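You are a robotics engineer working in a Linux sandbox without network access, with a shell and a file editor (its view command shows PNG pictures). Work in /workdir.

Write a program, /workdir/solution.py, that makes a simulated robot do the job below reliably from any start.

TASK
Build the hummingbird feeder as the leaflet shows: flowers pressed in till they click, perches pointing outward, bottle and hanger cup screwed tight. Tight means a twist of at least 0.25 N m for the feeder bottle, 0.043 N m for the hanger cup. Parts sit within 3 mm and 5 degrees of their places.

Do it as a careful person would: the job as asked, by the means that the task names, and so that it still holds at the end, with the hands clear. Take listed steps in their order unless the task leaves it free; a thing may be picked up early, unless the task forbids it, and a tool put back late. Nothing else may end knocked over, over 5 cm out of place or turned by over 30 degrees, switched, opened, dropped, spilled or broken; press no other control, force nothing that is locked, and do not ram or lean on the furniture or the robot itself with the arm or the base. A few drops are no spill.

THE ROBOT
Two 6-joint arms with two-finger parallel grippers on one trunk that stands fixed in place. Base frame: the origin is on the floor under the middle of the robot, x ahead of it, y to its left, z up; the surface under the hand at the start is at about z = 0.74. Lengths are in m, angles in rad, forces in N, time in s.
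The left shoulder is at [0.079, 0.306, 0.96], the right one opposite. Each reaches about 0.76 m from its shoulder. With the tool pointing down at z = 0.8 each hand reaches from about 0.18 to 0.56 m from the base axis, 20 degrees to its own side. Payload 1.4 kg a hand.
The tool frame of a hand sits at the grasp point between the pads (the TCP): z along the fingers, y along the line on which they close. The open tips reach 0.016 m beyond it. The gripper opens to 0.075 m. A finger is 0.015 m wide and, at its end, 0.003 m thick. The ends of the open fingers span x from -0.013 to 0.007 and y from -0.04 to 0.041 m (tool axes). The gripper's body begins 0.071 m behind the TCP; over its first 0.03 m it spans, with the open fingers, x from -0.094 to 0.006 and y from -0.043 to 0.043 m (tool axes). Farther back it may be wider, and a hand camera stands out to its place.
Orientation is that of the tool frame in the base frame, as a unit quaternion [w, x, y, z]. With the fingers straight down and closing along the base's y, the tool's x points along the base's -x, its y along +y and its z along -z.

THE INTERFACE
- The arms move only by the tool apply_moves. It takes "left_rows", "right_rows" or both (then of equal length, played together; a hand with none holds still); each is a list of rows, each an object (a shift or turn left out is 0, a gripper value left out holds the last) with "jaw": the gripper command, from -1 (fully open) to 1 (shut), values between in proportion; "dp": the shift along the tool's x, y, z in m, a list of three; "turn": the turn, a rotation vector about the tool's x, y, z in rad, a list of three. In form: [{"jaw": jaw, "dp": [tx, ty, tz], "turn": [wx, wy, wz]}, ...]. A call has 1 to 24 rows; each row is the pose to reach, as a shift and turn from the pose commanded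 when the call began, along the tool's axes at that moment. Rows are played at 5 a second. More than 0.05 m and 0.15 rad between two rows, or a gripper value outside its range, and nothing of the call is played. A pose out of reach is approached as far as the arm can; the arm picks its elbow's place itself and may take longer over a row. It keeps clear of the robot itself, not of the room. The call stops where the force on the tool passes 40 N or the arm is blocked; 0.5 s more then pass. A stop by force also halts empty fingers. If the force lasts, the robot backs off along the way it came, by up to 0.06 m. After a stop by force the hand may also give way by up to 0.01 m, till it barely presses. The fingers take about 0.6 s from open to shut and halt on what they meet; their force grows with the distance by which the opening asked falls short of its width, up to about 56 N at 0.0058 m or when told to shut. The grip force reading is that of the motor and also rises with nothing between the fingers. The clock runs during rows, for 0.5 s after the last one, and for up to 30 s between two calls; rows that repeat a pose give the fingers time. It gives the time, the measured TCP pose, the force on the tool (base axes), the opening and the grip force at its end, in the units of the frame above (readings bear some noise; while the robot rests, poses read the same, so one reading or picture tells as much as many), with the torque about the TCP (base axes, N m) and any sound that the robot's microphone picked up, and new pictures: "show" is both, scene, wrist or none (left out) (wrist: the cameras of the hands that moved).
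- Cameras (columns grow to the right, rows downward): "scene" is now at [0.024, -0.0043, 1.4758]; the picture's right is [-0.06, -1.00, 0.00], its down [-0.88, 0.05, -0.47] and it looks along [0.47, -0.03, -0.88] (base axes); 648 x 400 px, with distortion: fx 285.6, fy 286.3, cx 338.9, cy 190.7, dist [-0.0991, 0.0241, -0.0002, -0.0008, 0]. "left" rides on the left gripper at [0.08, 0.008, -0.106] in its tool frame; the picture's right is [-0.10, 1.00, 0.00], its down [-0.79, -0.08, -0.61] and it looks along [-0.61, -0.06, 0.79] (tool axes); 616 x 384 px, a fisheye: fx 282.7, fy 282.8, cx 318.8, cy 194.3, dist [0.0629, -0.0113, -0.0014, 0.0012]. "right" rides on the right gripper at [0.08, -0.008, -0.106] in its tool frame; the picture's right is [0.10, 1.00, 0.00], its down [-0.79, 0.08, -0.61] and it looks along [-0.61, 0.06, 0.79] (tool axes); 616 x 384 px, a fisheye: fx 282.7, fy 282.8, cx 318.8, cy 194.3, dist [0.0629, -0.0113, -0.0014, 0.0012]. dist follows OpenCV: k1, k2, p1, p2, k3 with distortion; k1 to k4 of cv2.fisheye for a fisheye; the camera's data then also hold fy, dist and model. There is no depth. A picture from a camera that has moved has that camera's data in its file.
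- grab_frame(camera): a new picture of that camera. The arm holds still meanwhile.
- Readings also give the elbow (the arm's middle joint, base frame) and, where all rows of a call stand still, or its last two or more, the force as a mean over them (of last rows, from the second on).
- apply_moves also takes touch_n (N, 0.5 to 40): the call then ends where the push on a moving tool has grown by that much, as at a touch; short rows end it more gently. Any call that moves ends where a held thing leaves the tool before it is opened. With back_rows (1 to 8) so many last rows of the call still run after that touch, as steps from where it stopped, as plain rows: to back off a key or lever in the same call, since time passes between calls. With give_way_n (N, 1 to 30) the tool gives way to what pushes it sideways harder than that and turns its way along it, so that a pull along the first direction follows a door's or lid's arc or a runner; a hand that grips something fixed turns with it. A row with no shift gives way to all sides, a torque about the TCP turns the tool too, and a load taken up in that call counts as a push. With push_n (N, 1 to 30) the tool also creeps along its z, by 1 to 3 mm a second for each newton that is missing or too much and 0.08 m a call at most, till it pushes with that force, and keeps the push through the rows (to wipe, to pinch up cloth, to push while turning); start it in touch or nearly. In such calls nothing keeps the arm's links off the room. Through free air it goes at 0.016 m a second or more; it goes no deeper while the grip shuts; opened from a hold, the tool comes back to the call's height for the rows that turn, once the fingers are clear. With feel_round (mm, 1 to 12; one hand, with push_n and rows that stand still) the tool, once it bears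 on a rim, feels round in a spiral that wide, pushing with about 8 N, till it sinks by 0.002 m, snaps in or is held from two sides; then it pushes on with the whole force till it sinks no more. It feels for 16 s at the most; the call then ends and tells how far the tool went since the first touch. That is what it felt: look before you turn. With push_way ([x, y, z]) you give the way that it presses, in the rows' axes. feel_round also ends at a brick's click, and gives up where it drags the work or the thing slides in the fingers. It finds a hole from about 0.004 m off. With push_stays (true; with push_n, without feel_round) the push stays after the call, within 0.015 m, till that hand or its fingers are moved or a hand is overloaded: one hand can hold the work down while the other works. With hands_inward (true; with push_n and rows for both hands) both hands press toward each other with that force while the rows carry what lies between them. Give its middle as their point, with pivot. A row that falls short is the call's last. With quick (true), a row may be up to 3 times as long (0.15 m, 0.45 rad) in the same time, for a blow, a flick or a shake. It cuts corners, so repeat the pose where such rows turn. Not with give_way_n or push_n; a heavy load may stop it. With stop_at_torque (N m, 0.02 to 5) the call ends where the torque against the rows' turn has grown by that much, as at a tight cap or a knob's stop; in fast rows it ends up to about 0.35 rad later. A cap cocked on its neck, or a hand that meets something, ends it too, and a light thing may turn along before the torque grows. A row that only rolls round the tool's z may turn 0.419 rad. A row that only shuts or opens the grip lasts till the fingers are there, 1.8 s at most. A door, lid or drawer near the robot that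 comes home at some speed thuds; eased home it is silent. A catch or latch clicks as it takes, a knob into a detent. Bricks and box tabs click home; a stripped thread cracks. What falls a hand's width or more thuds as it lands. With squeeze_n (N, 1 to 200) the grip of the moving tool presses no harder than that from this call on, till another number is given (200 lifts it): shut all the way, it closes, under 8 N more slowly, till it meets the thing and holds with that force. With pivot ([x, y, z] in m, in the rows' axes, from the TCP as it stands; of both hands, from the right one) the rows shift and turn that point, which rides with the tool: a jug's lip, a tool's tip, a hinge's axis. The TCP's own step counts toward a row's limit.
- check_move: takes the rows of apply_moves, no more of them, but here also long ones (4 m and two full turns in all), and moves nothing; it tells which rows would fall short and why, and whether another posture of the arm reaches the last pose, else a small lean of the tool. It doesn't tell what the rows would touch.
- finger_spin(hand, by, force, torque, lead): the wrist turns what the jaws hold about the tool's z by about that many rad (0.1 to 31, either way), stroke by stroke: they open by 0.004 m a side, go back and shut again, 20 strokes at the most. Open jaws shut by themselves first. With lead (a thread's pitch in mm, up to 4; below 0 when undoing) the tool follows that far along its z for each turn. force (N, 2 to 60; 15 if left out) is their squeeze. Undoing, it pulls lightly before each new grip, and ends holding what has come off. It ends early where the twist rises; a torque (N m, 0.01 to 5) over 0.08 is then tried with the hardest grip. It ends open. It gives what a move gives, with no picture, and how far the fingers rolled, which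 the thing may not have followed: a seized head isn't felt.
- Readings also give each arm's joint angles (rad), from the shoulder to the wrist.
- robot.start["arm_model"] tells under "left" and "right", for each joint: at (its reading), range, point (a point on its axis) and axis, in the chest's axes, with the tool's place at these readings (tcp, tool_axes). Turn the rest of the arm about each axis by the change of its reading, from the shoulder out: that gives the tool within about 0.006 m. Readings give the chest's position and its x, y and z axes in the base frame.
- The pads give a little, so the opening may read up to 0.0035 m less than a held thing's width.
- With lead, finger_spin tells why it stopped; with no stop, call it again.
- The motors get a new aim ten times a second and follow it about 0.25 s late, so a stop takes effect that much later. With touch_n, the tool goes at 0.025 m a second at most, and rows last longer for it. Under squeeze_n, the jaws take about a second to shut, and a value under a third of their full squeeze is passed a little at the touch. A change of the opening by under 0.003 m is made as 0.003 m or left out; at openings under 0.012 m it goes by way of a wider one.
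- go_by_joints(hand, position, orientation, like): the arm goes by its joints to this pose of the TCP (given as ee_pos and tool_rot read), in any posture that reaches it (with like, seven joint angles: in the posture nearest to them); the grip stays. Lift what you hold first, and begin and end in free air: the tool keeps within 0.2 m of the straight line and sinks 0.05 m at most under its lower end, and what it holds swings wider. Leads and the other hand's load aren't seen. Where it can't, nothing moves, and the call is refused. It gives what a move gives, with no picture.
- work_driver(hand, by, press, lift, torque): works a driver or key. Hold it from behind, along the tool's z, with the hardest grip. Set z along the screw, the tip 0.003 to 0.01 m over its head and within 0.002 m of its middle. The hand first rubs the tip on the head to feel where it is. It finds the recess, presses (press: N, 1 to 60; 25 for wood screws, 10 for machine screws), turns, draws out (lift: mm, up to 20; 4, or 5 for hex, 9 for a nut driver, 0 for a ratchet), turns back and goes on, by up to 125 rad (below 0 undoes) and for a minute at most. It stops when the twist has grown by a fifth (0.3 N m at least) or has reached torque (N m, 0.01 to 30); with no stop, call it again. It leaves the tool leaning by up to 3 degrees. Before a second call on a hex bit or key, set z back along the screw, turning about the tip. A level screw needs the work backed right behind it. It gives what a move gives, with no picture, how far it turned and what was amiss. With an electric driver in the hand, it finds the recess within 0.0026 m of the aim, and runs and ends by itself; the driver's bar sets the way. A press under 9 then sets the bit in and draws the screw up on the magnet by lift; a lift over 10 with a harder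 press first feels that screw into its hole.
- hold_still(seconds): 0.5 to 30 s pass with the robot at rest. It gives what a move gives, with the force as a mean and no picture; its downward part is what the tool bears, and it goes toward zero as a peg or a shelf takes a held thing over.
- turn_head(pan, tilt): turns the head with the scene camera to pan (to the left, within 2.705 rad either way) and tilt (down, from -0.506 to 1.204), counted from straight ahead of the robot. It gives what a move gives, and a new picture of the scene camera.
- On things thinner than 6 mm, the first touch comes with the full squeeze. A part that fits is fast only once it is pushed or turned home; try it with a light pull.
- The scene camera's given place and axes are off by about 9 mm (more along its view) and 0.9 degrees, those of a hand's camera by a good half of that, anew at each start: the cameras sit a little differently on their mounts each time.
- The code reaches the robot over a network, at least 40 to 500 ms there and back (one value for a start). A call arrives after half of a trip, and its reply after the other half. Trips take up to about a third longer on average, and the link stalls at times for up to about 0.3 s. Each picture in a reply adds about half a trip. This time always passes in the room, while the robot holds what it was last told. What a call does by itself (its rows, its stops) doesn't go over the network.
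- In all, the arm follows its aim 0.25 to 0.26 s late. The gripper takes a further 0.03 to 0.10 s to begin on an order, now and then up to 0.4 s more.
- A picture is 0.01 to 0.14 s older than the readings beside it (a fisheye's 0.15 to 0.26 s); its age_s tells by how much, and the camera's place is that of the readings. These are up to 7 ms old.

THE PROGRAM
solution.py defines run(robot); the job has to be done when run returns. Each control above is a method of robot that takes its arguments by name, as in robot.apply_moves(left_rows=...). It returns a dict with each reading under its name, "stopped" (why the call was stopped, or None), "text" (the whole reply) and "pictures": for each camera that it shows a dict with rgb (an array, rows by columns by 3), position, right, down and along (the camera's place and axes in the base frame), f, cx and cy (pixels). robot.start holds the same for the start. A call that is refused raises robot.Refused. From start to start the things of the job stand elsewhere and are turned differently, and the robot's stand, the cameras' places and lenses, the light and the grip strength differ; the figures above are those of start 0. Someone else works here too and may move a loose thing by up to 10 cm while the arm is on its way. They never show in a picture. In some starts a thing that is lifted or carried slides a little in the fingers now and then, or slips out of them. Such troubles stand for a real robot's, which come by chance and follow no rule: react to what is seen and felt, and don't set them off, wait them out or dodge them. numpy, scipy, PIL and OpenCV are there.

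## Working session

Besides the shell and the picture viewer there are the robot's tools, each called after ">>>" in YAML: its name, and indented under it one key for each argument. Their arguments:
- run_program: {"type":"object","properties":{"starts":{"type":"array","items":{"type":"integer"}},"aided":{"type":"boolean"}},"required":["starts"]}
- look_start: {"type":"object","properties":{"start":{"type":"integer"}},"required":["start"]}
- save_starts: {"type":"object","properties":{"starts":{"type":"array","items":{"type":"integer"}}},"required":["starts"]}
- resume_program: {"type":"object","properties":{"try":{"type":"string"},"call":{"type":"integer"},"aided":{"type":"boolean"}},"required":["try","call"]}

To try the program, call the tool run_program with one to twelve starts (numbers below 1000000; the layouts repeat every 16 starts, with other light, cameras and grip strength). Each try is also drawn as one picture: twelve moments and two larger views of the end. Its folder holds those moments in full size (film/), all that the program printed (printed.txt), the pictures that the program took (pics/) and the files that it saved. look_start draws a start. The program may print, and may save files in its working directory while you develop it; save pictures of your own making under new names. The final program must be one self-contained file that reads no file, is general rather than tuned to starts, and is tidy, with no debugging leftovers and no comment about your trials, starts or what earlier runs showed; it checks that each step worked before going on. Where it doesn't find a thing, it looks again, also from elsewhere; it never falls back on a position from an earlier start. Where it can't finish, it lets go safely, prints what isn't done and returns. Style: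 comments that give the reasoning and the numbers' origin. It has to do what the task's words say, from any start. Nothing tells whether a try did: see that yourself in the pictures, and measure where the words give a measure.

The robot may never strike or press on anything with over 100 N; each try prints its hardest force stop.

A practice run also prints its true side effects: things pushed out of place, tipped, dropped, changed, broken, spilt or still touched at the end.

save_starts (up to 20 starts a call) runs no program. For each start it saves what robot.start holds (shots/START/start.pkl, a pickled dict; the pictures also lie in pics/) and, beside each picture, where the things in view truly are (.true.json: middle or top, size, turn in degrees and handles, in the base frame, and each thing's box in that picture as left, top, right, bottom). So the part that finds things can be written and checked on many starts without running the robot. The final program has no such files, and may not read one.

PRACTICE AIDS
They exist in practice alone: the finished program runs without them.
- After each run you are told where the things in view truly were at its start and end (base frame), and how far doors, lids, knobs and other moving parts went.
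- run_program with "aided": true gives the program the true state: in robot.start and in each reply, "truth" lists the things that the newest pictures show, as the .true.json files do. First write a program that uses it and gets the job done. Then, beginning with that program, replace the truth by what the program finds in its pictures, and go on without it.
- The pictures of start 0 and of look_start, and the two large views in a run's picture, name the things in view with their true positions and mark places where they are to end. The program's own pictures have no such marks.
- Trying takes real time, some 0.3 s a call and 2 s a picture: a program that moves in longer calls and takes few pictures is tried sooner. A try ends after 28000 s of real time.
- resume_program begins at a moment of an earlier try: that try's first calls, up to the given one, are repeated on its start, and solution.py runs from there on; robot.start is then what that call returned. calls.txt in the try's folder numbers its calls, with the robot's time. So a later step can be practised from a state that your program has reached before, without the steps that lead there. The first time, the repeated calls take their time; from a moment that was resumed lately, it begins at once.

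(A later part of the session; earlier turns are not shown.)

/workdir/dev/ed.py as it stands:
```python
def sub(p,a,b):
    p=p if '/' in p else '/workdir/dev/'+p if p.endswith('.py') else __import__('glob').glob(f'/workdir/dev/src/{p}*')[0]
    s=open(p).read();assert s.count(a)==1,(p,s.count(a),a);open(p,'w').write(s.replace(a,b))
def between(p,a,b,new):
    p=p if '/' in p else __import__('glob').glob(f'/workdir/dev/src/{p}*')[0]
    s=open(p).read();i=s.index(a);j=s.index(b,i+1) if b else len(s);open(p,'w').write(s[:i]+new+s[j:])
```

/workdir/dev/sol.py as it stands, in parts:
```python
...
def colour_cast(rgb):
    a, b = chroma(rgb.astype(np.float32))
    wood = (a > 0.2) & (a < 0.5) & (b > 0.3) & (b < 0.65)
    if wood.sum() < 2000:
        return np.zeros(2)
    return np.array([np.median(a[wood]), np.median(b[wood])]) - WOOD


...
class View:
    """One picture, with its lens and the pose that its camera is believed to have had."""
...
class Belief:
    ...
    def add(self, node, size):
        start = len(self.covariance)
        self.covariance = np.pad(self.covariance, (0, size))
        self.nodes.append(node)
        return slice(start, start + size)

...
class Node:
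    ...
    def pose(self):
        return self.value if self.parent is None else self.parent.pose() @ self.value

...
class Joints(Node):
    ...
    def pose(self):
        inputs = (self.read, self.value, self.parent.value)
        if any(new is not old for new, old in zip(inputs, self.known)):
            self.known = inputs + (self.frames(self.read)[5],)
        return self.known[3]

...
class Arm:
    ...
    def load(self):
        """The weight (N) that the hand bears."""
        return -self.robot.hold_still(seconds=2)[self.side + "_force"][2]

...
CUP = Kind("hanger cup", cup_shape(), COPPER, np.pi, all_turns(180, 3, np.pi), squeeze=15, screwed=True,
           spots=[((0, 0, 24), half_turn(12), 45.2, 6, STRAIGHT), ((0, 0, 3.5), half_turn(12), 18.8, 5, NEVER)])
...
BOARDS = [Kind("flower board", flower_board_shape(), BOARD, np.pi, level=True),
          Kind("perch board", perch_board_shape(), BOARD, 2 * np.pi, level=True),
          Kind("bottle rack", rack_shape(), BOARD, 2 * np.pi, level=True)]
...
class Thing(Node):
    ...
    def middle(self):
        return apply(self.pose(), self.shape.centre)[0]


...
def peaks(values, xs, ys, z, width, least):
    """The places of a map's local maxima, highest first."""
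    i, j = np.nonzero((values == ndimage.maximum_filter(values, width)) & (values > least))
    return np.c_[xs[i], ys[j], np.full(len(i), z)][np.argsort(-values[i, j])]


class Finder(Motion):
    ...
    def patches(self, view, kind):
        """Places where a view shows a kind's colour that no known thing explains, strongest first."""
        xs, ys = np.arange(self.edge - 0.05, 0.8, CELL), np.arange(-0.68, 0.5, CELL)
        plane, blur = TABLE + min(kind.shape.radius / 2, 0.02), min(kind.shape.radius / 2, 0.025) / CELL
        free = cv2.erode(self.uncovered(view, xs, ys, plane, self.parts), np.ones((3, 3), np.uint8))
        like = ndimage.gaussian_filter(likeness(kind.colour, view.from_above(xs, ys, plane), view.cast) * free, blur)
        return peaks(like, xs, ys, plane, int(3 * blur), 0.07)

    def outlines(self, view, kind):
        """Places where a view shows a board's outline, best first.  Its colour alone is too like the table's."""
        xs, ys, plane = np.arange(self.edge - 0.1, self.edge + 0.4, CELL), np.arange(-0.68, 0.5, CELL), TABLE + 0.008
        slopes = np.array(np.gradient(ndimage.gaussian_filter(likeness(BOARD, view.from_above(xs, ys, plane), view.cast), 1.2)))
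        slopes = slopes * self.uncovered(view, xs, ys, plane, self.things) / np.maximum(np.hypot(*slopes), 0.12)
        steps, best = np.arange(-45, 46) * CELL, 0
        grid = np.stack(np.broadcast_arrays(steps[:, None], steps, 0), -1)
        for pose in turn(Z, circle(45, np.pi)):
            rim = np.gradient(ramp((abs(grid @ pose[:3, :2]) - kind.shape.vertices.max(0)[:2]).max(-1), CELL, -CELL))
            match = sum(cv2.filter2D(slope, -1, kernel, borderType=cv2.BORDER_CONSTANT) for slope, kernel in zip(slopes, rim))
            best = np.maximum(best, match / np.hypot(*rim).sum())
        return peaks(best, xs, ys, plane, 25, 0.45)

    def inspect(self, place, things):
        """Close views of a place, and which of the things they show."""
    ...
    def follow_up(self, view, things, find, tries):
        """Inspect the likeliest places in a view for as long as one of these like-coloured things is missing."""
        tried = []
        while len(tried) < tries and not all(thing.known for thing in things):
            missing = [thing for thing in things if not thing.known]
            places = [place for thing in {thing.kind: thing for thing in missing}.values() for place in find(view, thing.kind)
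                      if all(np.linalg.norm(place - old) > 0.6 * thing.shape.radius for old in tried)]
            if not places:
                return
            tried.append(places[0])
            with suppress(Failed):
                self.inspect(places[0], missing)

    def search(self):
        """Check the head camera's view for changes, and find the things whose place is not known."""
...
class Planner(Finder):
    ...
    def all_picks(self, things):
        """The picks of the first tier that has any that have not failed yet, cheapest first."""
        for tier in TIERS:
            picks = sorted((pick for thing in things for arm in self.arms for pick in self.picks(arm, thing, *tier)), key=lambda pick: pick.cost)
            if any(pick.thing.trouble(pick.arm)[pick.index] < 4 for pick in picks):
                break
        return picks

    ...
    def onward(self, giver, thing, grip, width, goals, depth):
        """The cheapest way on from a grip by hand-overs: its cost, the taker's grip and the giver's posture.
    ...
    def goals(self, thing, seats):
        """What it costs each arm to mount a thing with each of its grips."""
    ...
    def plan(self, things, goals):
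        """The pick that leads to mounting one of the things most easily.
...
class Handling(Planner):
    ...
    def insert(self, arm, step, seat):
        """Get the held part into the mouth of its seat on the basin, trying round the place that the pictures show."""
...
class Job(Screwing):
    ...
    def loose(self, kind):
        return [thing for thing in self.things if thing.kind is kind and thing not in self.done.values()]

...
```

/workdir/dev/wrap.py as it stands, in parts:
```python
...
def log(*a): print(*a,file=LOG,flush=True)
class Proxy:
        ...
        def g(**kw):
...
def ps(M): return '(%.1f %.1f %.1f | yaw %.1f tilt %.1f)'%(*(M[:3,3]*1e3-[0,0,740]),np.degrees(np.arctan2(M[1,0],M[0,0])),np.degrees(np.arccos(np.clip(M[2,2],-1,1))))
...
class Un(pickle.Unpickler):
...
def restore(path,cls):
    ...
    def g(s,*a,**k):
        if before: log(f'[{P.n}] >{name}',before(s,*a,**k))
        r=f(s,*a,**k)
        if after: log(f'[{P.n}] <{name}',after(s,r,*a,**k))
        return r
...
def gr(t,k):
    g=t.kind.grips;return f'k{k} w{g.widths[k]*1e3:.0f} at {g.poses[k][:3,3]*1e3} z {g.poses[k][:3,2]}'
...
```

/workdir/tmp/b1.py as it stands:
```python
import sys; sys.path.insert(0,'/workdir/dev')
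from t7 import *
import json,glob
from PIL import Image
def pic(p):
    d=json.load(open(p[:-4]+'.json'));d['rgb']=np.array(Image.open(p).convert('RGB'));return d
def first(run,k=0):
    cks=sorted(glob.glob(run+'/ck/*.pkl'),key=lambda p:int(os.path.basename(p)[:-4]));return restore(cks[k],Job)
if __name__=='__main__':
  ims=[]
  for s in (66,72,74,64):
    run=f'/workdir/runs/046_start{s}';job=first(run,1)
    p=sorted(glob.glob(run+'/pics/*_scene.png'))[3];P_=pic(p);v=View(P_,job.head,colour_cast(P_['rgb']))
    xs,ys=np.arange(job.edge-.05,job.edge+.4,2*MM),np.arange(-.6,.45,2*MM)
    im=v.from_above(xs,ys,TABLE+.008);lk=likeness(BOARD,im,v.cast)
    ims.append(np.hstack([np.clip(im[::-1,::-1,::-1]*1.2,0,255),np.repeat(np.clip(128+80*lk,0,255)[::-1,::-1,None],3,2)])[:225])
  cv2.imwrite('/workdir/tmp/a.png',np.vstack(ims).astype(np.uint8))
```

```bash
cd /workdir/tmp/m; cat > ../w4.py <<'EOF'
import sys,re; sys.path.insert(0,'/workdir/dev')
from t7 import *
print({k.name:len(k.grips.poses) for k in (BASIN,COVER,FLOWER,PERCH,BOTTLE,CUP)})
def test(f,steps,kind):
    job=restore(f,Job)
    for t in job.things: t.failed=[]
    things=[t for t in job.loose(kind) if t.known]
    if not things: print(f,'none known');return
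    t0=time.time();goals=job.goals(things[0],np.concatenate([s.seats for s in steps if s.name not in job.done]))
    picks=job.all_picks(things);t1=time.time();p=job.plan(things,goals);t2=time.time()
    print(f[14:],'goals',[(np.isfinite(g).sum(),g.min().round(1)) for g in goals.values()],'picks',len(picks),dict(zip(*np.unique([round(p.width*1e3) for p in picks],return_counts=True))),'%.0fs %.0fs'%(t1-t0,t2-t1),end=' ')
    if p is None: print('NONE');return
    w=[job.onward(p.arm,p.thing,p.grip,p.width,goals,d) for d in ((1,2) if np.isinf(goals[p.arm][p.index]) else (1,))]
    print(p.arm.side,ps(p.thing.pose()),gr(p.thing,p.index),'c %.1f direct %.1f'%(p.cost,goals[p.arm][p.index]),[(round(x[0],1),x[1] and round(kind.grips.widths[x[1]]*1e3)) for x in w])
if __name__=='__main__':
  for s in range(64,76):
    run=f'/workdir/runs/046_start{s}';m=re.search(r'\[(\d+)\] CHECKPOINT stage hanger',open(run+'/log.txt').read())
    if m: test(f'{run}/ck/{m.group(1)}.pkl',CUP_STEPS,CUP)
  for f in ('046_start66/ck/729','046_start68/ck/544'): test(f'/workdir/runs/{f}.pkl',PERCH_STEPS,PERCH)
EOF
OMP_NUM_THREADS=1 python3 ../w4.py 2>&1 | sed 's/np.[a-z0-9]*(\([^)]*\))/\1/g' | cut -c1-300
```

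```text
{'basin': 67, 'cover': 234, 'flower': 408, 'perch': 805, 'bottle': 792, 'hanger cup': 720}
046_start64/ck/807.pkl goals [(24, 2.9), (0, inf)] picks 34 {19: 8, 45: 26} 1s 2s right (348.3 -260.0 23.2 | yaw 27.3 tilt 89.5) k606 w19 at [-8.487 -4.9    3.5  ] z [0.866 0.5   0.   ] c 1.6 direct inf [(6.1, 45), (inf, None)]
046_start65/ck/1875.pkl goals [(24, 2.8), (0, inf)] picks 34 {45: 34} 1s 0s right (380.7 -420.4 7.4 | yaw 54.6 tilt 45.4) k15 w45 at [-8.5    0.    26.278] z [ 0.966  0.    -0.259] c 1.7 direct inf [(6.2, 45), (inf, None)]
046_start67/ck/1090.pkl goals [(24, 6.2), (0, inf)] picks 48 {45: 48} 1s 0s right (372.0 -413.7 6.3 | yaw 157.3 tilt 42.5) k226 w45 at [ 4.25   7.361 26.278] z [-0.483 -0.837 -0.259] c 0.2 direct inf [(9.6, 45), (inf, None)]
046_start69/ck/767.pkl goals [(0, inf), (24, 2.9)] picks 18 {19: 6, 45: 12} 1s 13s right (251.0 -380.2 23.9 | yaw 120.1 tilt 90.4) k14 w45 at [-8.5    0.    26.278] z [ 0.966  0.    -0.259] c 0.1 direct inf [(inf, None), (9.3, 19)]
046_start70/ck/764.pkl goals [(0, inf), (24, 3.0)] picks 25 {19: 8, 45: 17} 1s 8s right (332.4 -426.3 24.0 | yaw 81.9 tilt 90.5) k13 w45 at [-8.8  0.  24. ] z [1. 0. 0.] c 0.0 direct inf [(inf, None), (12.6, 19)]
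046_start71/ck/798.pkl goals [(24, 2.9), (0, inf)] picks 46 {19: 5, 45: 41} 1s 0s right (437.3 -322.8 23.8 | yaw -177.1 tilt 90.1) k13 w45 at [-8.8  0.  24. ] z [1. 0. 0.] c 0.0 direct inf [(6.2, 45), (inf, None)]
046_start72/ck/800.pkl goals [(24, 12.8), (24, 3.5)] picks 32 {19: 8, 45: 24} 1s 5s left (279.3 -205.5 31.2 | yaw -62.3 tilt 89.5) k582 w19 at [-9.8  0.   3.5] z [1. 0. 0.] c 0.6 direct inf [(7.1, 45), (inf, None)]
046_start73/ck/690.pkl goals [(0, inf), (24, 2.4)] picks 21 {19: 4, 45: 17} 1s 10s right (209.9 -434.3 23.5 | yaw -91.6 tilt 89.0) k14 w45 at [-8.5    0.    26.278] z [ 0.966  0.    -0.259] c 0.0 direct inf [(inf, None), (9.7, 19)]
/workdir/runs/046_start74/ck/1264.pkl none known
046_start75/ck/691.pkl goals [(24, 2.9), (0, inf)] picks 49 {19: 9, 45: 40} 1s 1s right (293.8 -271.1 27.6 | yaw 101.9 tilt 90.4) k15 w45 at [-8.5    0.    26.278] z [ 0.966  0.    -0.259] c 0.1 direct inf [(6.3, 45), (inf, None)]
046_start66/ck/729.pkl goals [(5, 0.2), (0, inf)] picks 1 {5: 1} 1s 1s right (623.2 -202.6 9.1 | yaw 99.7 tilt 47.5) k157 w5 at [15.6    4.677 33.1  ] z [ 0.5   -0.433 -0.75 ] c 3.4 direct inf [(inf, None), (inf, None)]
046_start68/ck/544.pkl goals [(6, 0.4), (0, inf)] picks 1 {5: 1} 0s 0s right (626.0 -193.2 2.0 | yaw -91.1 tilt 23.6) k126 w5 at [15.6   -2.421 34.034] z [ 0.5    0.224 -0.837] c 4.1 direct inf [(inf, None), (inf, None)]
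```

```bash
cd /workdir/runs; grep -n "IDENT" 046_start74/log.txt | cut -c1-150 | head -30; python3 - <<'EOF'
import json
for t in json.load(open('/workdir/shots/10/pics/000_scene.true.json'))['things']:
    if 'cup' in t['name'] or 'rack' in t['name']: print(t)
EOF
```

```text
22:[58] IDENT at [0.294 0.175] -> cover(293.2 178.5 -0.1 | yaw 121.2 tilt 0.1) [0.83 0.83 0.83 0.82 0.82 0.82] 3.7s
24:[64] IDENT at [ 0.372 -0.293] -> bottle(272.3 -310.0 29.1 | yaw 178.0 tilt 85.7) [0.49 0.47 0.47 0.47 0.4  0.37] 4.3s
28:[71] IDENT at [ 0.318 -0.377] -> cup(298.7 -352.2 32.8 | yaw 48.4 tilt 90.0) [0.69 0.69 0.68 0.68 0.68 0.66] 9.0s
32:[78] IDENT at [0.504 0.046] -> flower8(493.9 40.3 -0.7 | yaw 145.0 tilt 0.4) [0.94 0.93 0.93 0.93 0.93 0.93] 4.7s
36:[84] IDENT at [0.411 0.256] -> flower6(405.1 266.6 -1.4 | yaw -123.9 tilt 1.0) [0.87 0.86 0.86 0.86 0.85 0.84] 2.2s
40:[93] IDENT at [ 0.312 -0.071] -> flower4(321.3 -83.1 -0.0 | yaw -92.4 tilt 1.3) [0.81 0.8  0.79 0.79 0.79 0.79] 7.8s
42:[101] IDENT at [ 0.375 -0.509] -> perch9(355.8 -492.5 3.2 | yaw -34.2 tilt 35.2) [0.87 0.87 0.87 0.86 0.86 0.48] 9.7s
44:[108] IDENT at [ 0.552 -0.332] -> perch7(546.9 -331.1 6.7 | yaw 109.8 tilt 78.9) [0.82 0.82 0.82 0.81 0.81 0.81] 11.2s
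48:[115] IDENT at [ 0.276 -0.233] -> perch5(283.3 -216.1 1.6 | yaw -117.3 tilt 35.8) [0.75 0.75 0.75 0.74 0.74 0.74] 16.3s
54:[122] IDENT at [ 0.498 -0.348] -> perchB(496.4 -329.7 -0.2 | yaw -89.7 tilt 0.2) [0.79 0.79 0.79 0.7  0.7  0.7 ] 13.2s
56:[128] IDENT at [0.508 0.177] -> flowerB(496.9 193.9 -0.8 | yaw 90.8 tilt 0.1) [0.81 0.81 0.81 0.43 0.42 0.42] 3.6s
59:[138] IDENT at [ 0.195 -0.168] -> None [0.38 0.35 0.3  0.29 0.28 0.28] 1.3s
61:[141] IDENT at [ 0.195 -0.168] -> None [0.26 0.26 0.25 0.25 0.17 0.16] 2.0s
68:[147] IDENT at [ 0.203 -0.334] -> None [0.31 0.23 0.19 0.18 0.16 0.15] 3.1s
72:[150] IDENT at [ 0.203 -0.334] -> None [0.35 0.35 0.34 0.34 0.24 0.22] 1.0s
73:[156] IDENT at [0.203 0.368] -> None [0.35 0.35 0.33 0.33 0.3  0.28] 1.6s
74:[160] IDENT at [0.203 0.368] -> None [0.23 0.22 0.22 0.21 0.2  0.16] 1.7s
77:[167] IDENT at [0.191 0.233] -> None [0.17 0.17 0.16 0.16 0.15 0.15] 0.6s
80:[171] IDENT at [0.191 0.233] -> bottleB(192.8 266.2 0.0 | yaw -89.7 tilt 0.0) [0.51 0.51 0.32 0.32 0.14 0.13] 2.2s
388:[545] IDENT at [ 0.378 -0.29 ] -> bottle(271.6 -306.8 39.7 | yaw -1.6 tilt 91.3) [0.52 0.5  0.5  0.47 0.45 0.45] 3.2s
401:[569] IDENT at [ 0.375 -0.302] -> bottle(277.1 -308.9 39.0 | yaw -2.9 tilt 91.2) [0.58 0.52 0.51 0.41 0.41 0.38] 3.5s
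404:[604] IDENT at [0.3   0.097] -> None [0.04 0.03 0.03 0.03 0.03 0.03] 1.8s
406:[608] IDENT at [0.3   0.097] -> None [0.06 0.05 0.05 0.05 0.04 0.04] 2.3s
411:[645] IDENT at [0.27  0.175] -> None [0.09 0.08 0.07 0.07 0.06 0.03] 2.4s
412:[651] IDENT at [0.27  0.175] -> None [0.07 0.02 0.02 0.02 0.02 0.02] 1.4s
415:[664] IDENT at [ 0.291 -0.107] -> None [0.04 0.04 0.04 0.03 0.03 0.03] 1.6s
417:[668] IDENT at [ 0.291 -0.107] -> None [0.02 0.02 0.02 0.02 0.01 0.01] 1.9s
420:[675] IDENT at [ 0.297 -0.209] -> None [0.05 0.04 0.04 0.03 0.03 0.03] 1.5s
422:[680] IDENT at [ 0.297 -0.209] -> None [0.07 0.05 0.04 0.04 0.04 0.04] 1.7s
424:[692] IDENT at [0.261 0.205] -> None [0.06 0.06 0.05 0.05 0.04 0.03] 1.8s
{'name': 'hanger cup', 'centre': [0.331, -0.369, 0.771], 'size': [0.046, 0.046, 0.059], 'yaw': -132.0, 'tilt': 90, 'foot_top_z': [0.746, 0.797], 'box': [452, 194, 471, 213]}
{'name': 'bottle rack', 'centre': [0.37, -0.303, 0.755], 'size': [0.19, 0.09, 0.03], 'yaw': -105.0, 'tilt': 0, 'foot_top_z': [0.74, 0.77], 'box': [398, 178, 468, 216]}
```

```bash
cd /workdir/runs; grep -n "IDENT" 046_start74/log.txt | awk '$0~/0\.3[0-9]* +-0\.3[4-9]/' | cut -c1-150 | head -20; grep -n "obs . cup" 046_start74/log.txt | cut -c1-130 | head; cd /workdir/dev; python3 ov.py 046:74 0071id 0885id 0890id 1150id 2>&1 | tail -1; ls /workdir/runs/046_start74/ov | grep id0 | tr '\n' ' ' | cut -c1-1500
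```

```text
28:[71] IDENT at [ 0.318 -0.377] -> cup(298.7 -352.2 32.8 | yaw 48.4 tilt 90.0) [0.69 0.69 0.68 0.68 0.68 0.66] 9.0s
27:[71] obs R cup ok sup 0.55 n 209 rel [-0.1 -0.1 -0.0 mm -0.2 0.1 -0.2 deg] own 0.2 0.1s
63:[144] obs R cup ok sup 0.74 n 64 rel [-0.1 -0.3 0.2 mm 0.2 -0.4 0.0 deg] own 0.2 0.2s
66:[147] obs R cup ok sup 0.78 n 138 rel [-0.3 0.4 -0.1 mm -0.3 0.3 0.5 deg] own 0.2 0.1s
70:[150] obs R cup ok sup 0.69 n 103 rel [0.1 -0.1 0.5 mm 0.1 -0.0 -0.3 deg] own 0.1 0.0s
385:[542] obs R cup ok sup 0.77 n 64 rel [1.1 -0.5 -0.5 mm -0.2 0.1 -0.4 deg] own 0.2 0.1s
386:[545] obs R cup NO sup 0.24 n 100 rel [0.0 0.0 0.0 mm 0.0 0.0 0.0 deg] own 0.0 0.0s
2
0058id0_cover.jpg 0064id0_bottle.jpg 0071id0_cup.jpg 0078id0_flower8.jpg 0084id0_flower6.jpg 0093id0_flower4.jpg 0101id0_perch9.jpg 0108id0_perch7.jpg 0115id0_perch5.jpg 0122id0_perchB.jpg 0128id0_flowerB.jpg 0138id0_none.jpg 0141id0_none.jpg 0147id0_none.jpg 0150id0_none.jpg 0156id0_none.jpg 0160id0_none.jpg 0167id0_none.jpg 0171id0_bottleB.jpg 0545id0_bottle.jpg 0569id0_bottle.jpg 0604id0_none.jpg 0608id0_none.jpg 0645id0_none.jpg 0651id0_none.jpg 0664id0_none.jpg 0668id0_none.jpg 0675id0_none.jpg 0680id0_none.jpg 0692id0_none.jpg 0696id0_none.jpg 0739id0_bottle.jpg 0772id0_none.jpg 0775id0_none.jpg 0785id0_none.jpg 0788id0_none.jpg 0795id0_none.jpg 0798id0_none.jpg 0809id0_none.jpg 0812id0_none.jpg 0821id0_none.jpg 0824id0_none.jpg 0844id0_none.jpg 0847id0_none.jpg 0908id0_none.jpg 0913id0_bottle.jpg 0921id0_none.jpg 0924id0_none.jpg 0945id0_none.jpg 0948id0_none.jpg 0958id0_none.jpg 0961id0_none.jpg 0972id0_none.jpg 0976id0_none.jpg 0982id0_none.jpg 0986id0_none.jpg 0999id0_none.jpg 1003id0_none.jpg 1028id0_none.jpg 1031id0_none.jpg 1046id0_none.jpg 1052id0_none.jpg 1288id0_none.jpg 1291id0_none.jpg 1300id0_none.jpg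 1305id0_none.jpg 1315id0_none.jpg 1320id0_none.jpg 1327id0_none.jpg 1330id0_none.jpg 1364id0_none.jpg 1367id0_none.jpg 1379id0_none.jpg 1383id0_none.jpg 1396id0_none.jpg 1399id0_none.jpg 1423id0_none.jpg 1427id0_none.jpg 1447id0_none.jpg 1452id0_none.jpg 1462id0_none.jpg 1465id0_none.jpg 1478id0_none.jpg 1483id0_none.jpg 1499id0_none.jpg 1502id0_none.jpg 1509i
```

```bash
cd /workdir/tmp/m; cat > ../b3.py <<'EOF'
import sys; sys.path.insert(0,'/workdir/tmp')
from b1 import *
for s in (64,68,72,74):
    run=f'/workdir/runs/046_start{s}'
    for c in sorted(glob.glob(run+'/ck/*.pkl'),key=lambda p:int(os.path.basename(p)[:-4])):
        job=restore(c,Job)
        if sum(t.known for t in job.things)>=11: break
    P_=pic(sorted(glob.glob(run+'/pics/*_scene.png'))[3]);v=View(P_,job.head,colour_cast(P_['rgb']))
    pos=[(b.kind.name,b.pose()[:2,3].round(2)) for b in job.boards]
    for b in job.boards: b.known=False
    print(s,pos,[job.outlines(v,k)[:,:2].round(2).tolist() for k in BOARDS])
    job.cup.known=False;print(job.cup.middle(),job.patches(v,CUP)[:3].round(2).tolist())
EOF
OMP_NUM_THREADS=1 python3 ../b3.py 2>&1 | tail -9 | cut -c1-330; cd /workdir/dev; python3 -m pyflakes sol.py 2>&1 | head; cat /workdir/solution.py
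```

```text
64 [('bottle rack', array([ 0.43, -0.25])), ('flower board', array([0.55, 0.22])), ('perch board', array([ 0.56, -0.32]))] [[[0.54, 0.22], [0.56, -0.32]], [[0.55, -0.32], [0.35, -0.51], [0.43, -0.27], [0.43, -0.23], [0.54, 0.22], [0.25, 0.17], [0.56, -0.43]], [[0.55, -0.34], [0.43, -0.25], [0.35, -0.58], [0.24, 0.24], [0.24, 0.1
[ 0.36  -0.234  0.764] [[0.36, -0.24, 0.76], [0.3, 0.2, 0.76], [0.33, 0.34, 0.76]]
68 [('bottle rack', array([ 0.48, -0.27])), ('flower board', array([0.62, 0.18])), ('perch board', array([ 0.61, -0.34]))] [[[0.61, 0.18], [0.61, 0.11], [0.33, -0.48], [0.59, -0.34], [0.33, -0.52]], [[0.6, -0.34], [0.6, -0.45], [0.32, -0.48], [0.48, -0.29]], [[0.48, -0.27], [0.6, -0.36], [0.6, -0.31]]]
[ 0.549 -0.152  0.768] [[0.56, -0.15, 0.76], [0.39, 0.33, 0.76], [0.36, 0.18, 0.76]]
72 [('bottle rack', array([0., 0.])), ('flower board', array([0.39, 0.23])), ('perch board', array([ 0.4 , -0.27]))] [[[0.38, 0.23], [0.24, -0.51], [0.29, -0.55], [0.27, 0.43], [0.2, -0.56], [0.39, -0.46]], [[0.4, -0.27], [0.29, -0.55], [0.39, -0.22], [0.25, -0.55], [0.34, -0.49], [0.35, -0.55], [0.37, 0.23]], [[0.4, -0.3], [0.3
[ 0.255 -0.22   0.772] [[0.27, -0.21, 0.76], [0.24, 0.31, 0.76], [0.25, 0.09, 0.76]]
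74 [('bottle rack', array([0.19, 0.27])), ('flower board', array([0.5 , 0.19])), ('perch board', array([ 0.5 , -0.33]))] [[[0.49, 0.19], [0.21, -0.08], [0.21, -0.14], [0.21, -0.28], [0.21, -0.21], [0.2, 0.07], [0.48, -0.33], [0.2, 0.22], [0.2, 0.27], [0.2, 0.36]], [[0.49, -0.33], [0.21, -0.36], [0.21, -0.31], [0.21, -0.17], [0.4
[ 0.32  -0.369  0.772] [[0.32, -0.38, 0.76], [0.62, 0.12, 0.76], [0.27, 0.27, 0.76]]
python3.13: No module named pyflakes
import sys; sys.path.insert(0,'/workdir/dev')
from wrap import *
def run(robot): full(robot)
```

```bash
cd /workdir/dev; cat > /workdir/tmp/e3.py <<'EOF'
import sys; sys.path.insert(0,'/workdir/dev')
from ed import *
sub('75','        return peaks(best, xs, ys, plane, 25, 0.45)','        return peaks(best * (xs[:, None] > self.edge + 0.06), xs, ys, plane, 25, 0.45)  # the table\'s edge is no board')
sub('75','''            places = [place for thing in {thing.kind: thing for thing in missing}.values() for place in find(view, thing.kind)
                      if all(np.linalg.norm(place - old) > 0.6 * thing.shape.radius for old in tried)]
            if not places:
                return
            tried.append(places[0])
            with suppress(Failed):
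                self.inspect(places[0], missing)''','''            ranked = [(rank, place) for kind in dict.fromkeys(thing.kind for thing in missing) for rank, place in enumerate(find(view, kind))
                      if all(np.linalg.norm(place - old) > 0.6 * kind.shape.radius for old in tried)]
            if not ranked:
                return
            tried.append(min(ranked, key=lambda entry: entry[0])[1])
            with suppress(Failed):
                self.inspect(tried[-1], missing)''')
EOF
python3 /workdir/tmp/e3.py; python3 -c "import build; import sol"; cat > undef.py <<'EOF'
"""poor man's pyflakes: undefined globals / attributes, unused names"""
import ast,sys,builtins,re
s=open(sys.argv[1]).read();t=ast.parse(s)
st=set(dir(builtins));ld={};at={};ats=set()
for n in ast.walk(t):
    if isinstance(n,ast.Name):
        if isinstance(n.ctx,ast.Load): ld[n.id]=n.lineno
        else: st.add(n.id)
    elif isinstance(n,(ast.FunctionDef,ast.ClassDef)): st.add(n.name);ats.add(n.name)
    elif isinstance(n,ast.arg): st.add(n.arg)
    elif isinstance(n,ast.alias): st.add(n.asname or n.name)
    elif isinstance(n,ast.ExceptHandler) and n.name: st.add(n.name)
    elif isinstance(n,ast.Attribute):
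        if isinstance(n.ctx,ast.Store): ats.add(n.attr)
        elif isinstance(n.value,ast.Name) and n.value.id in('self','arm','job','giver','taker'): at[n.attr]=n.lineno
print('undefined',{k:v for k,v in ld.items() if k not in st},{k:v for k,v in at.items() if k not in ats and k not in st})
print('unused',[k for k in (st|ats)-set(dir(builtins)) if len(re.findall(r'\b'+k+r'\b',s))<2])
EOF
python3 undef.py sol.py
```

```text
undefined {} {}
unused []
```

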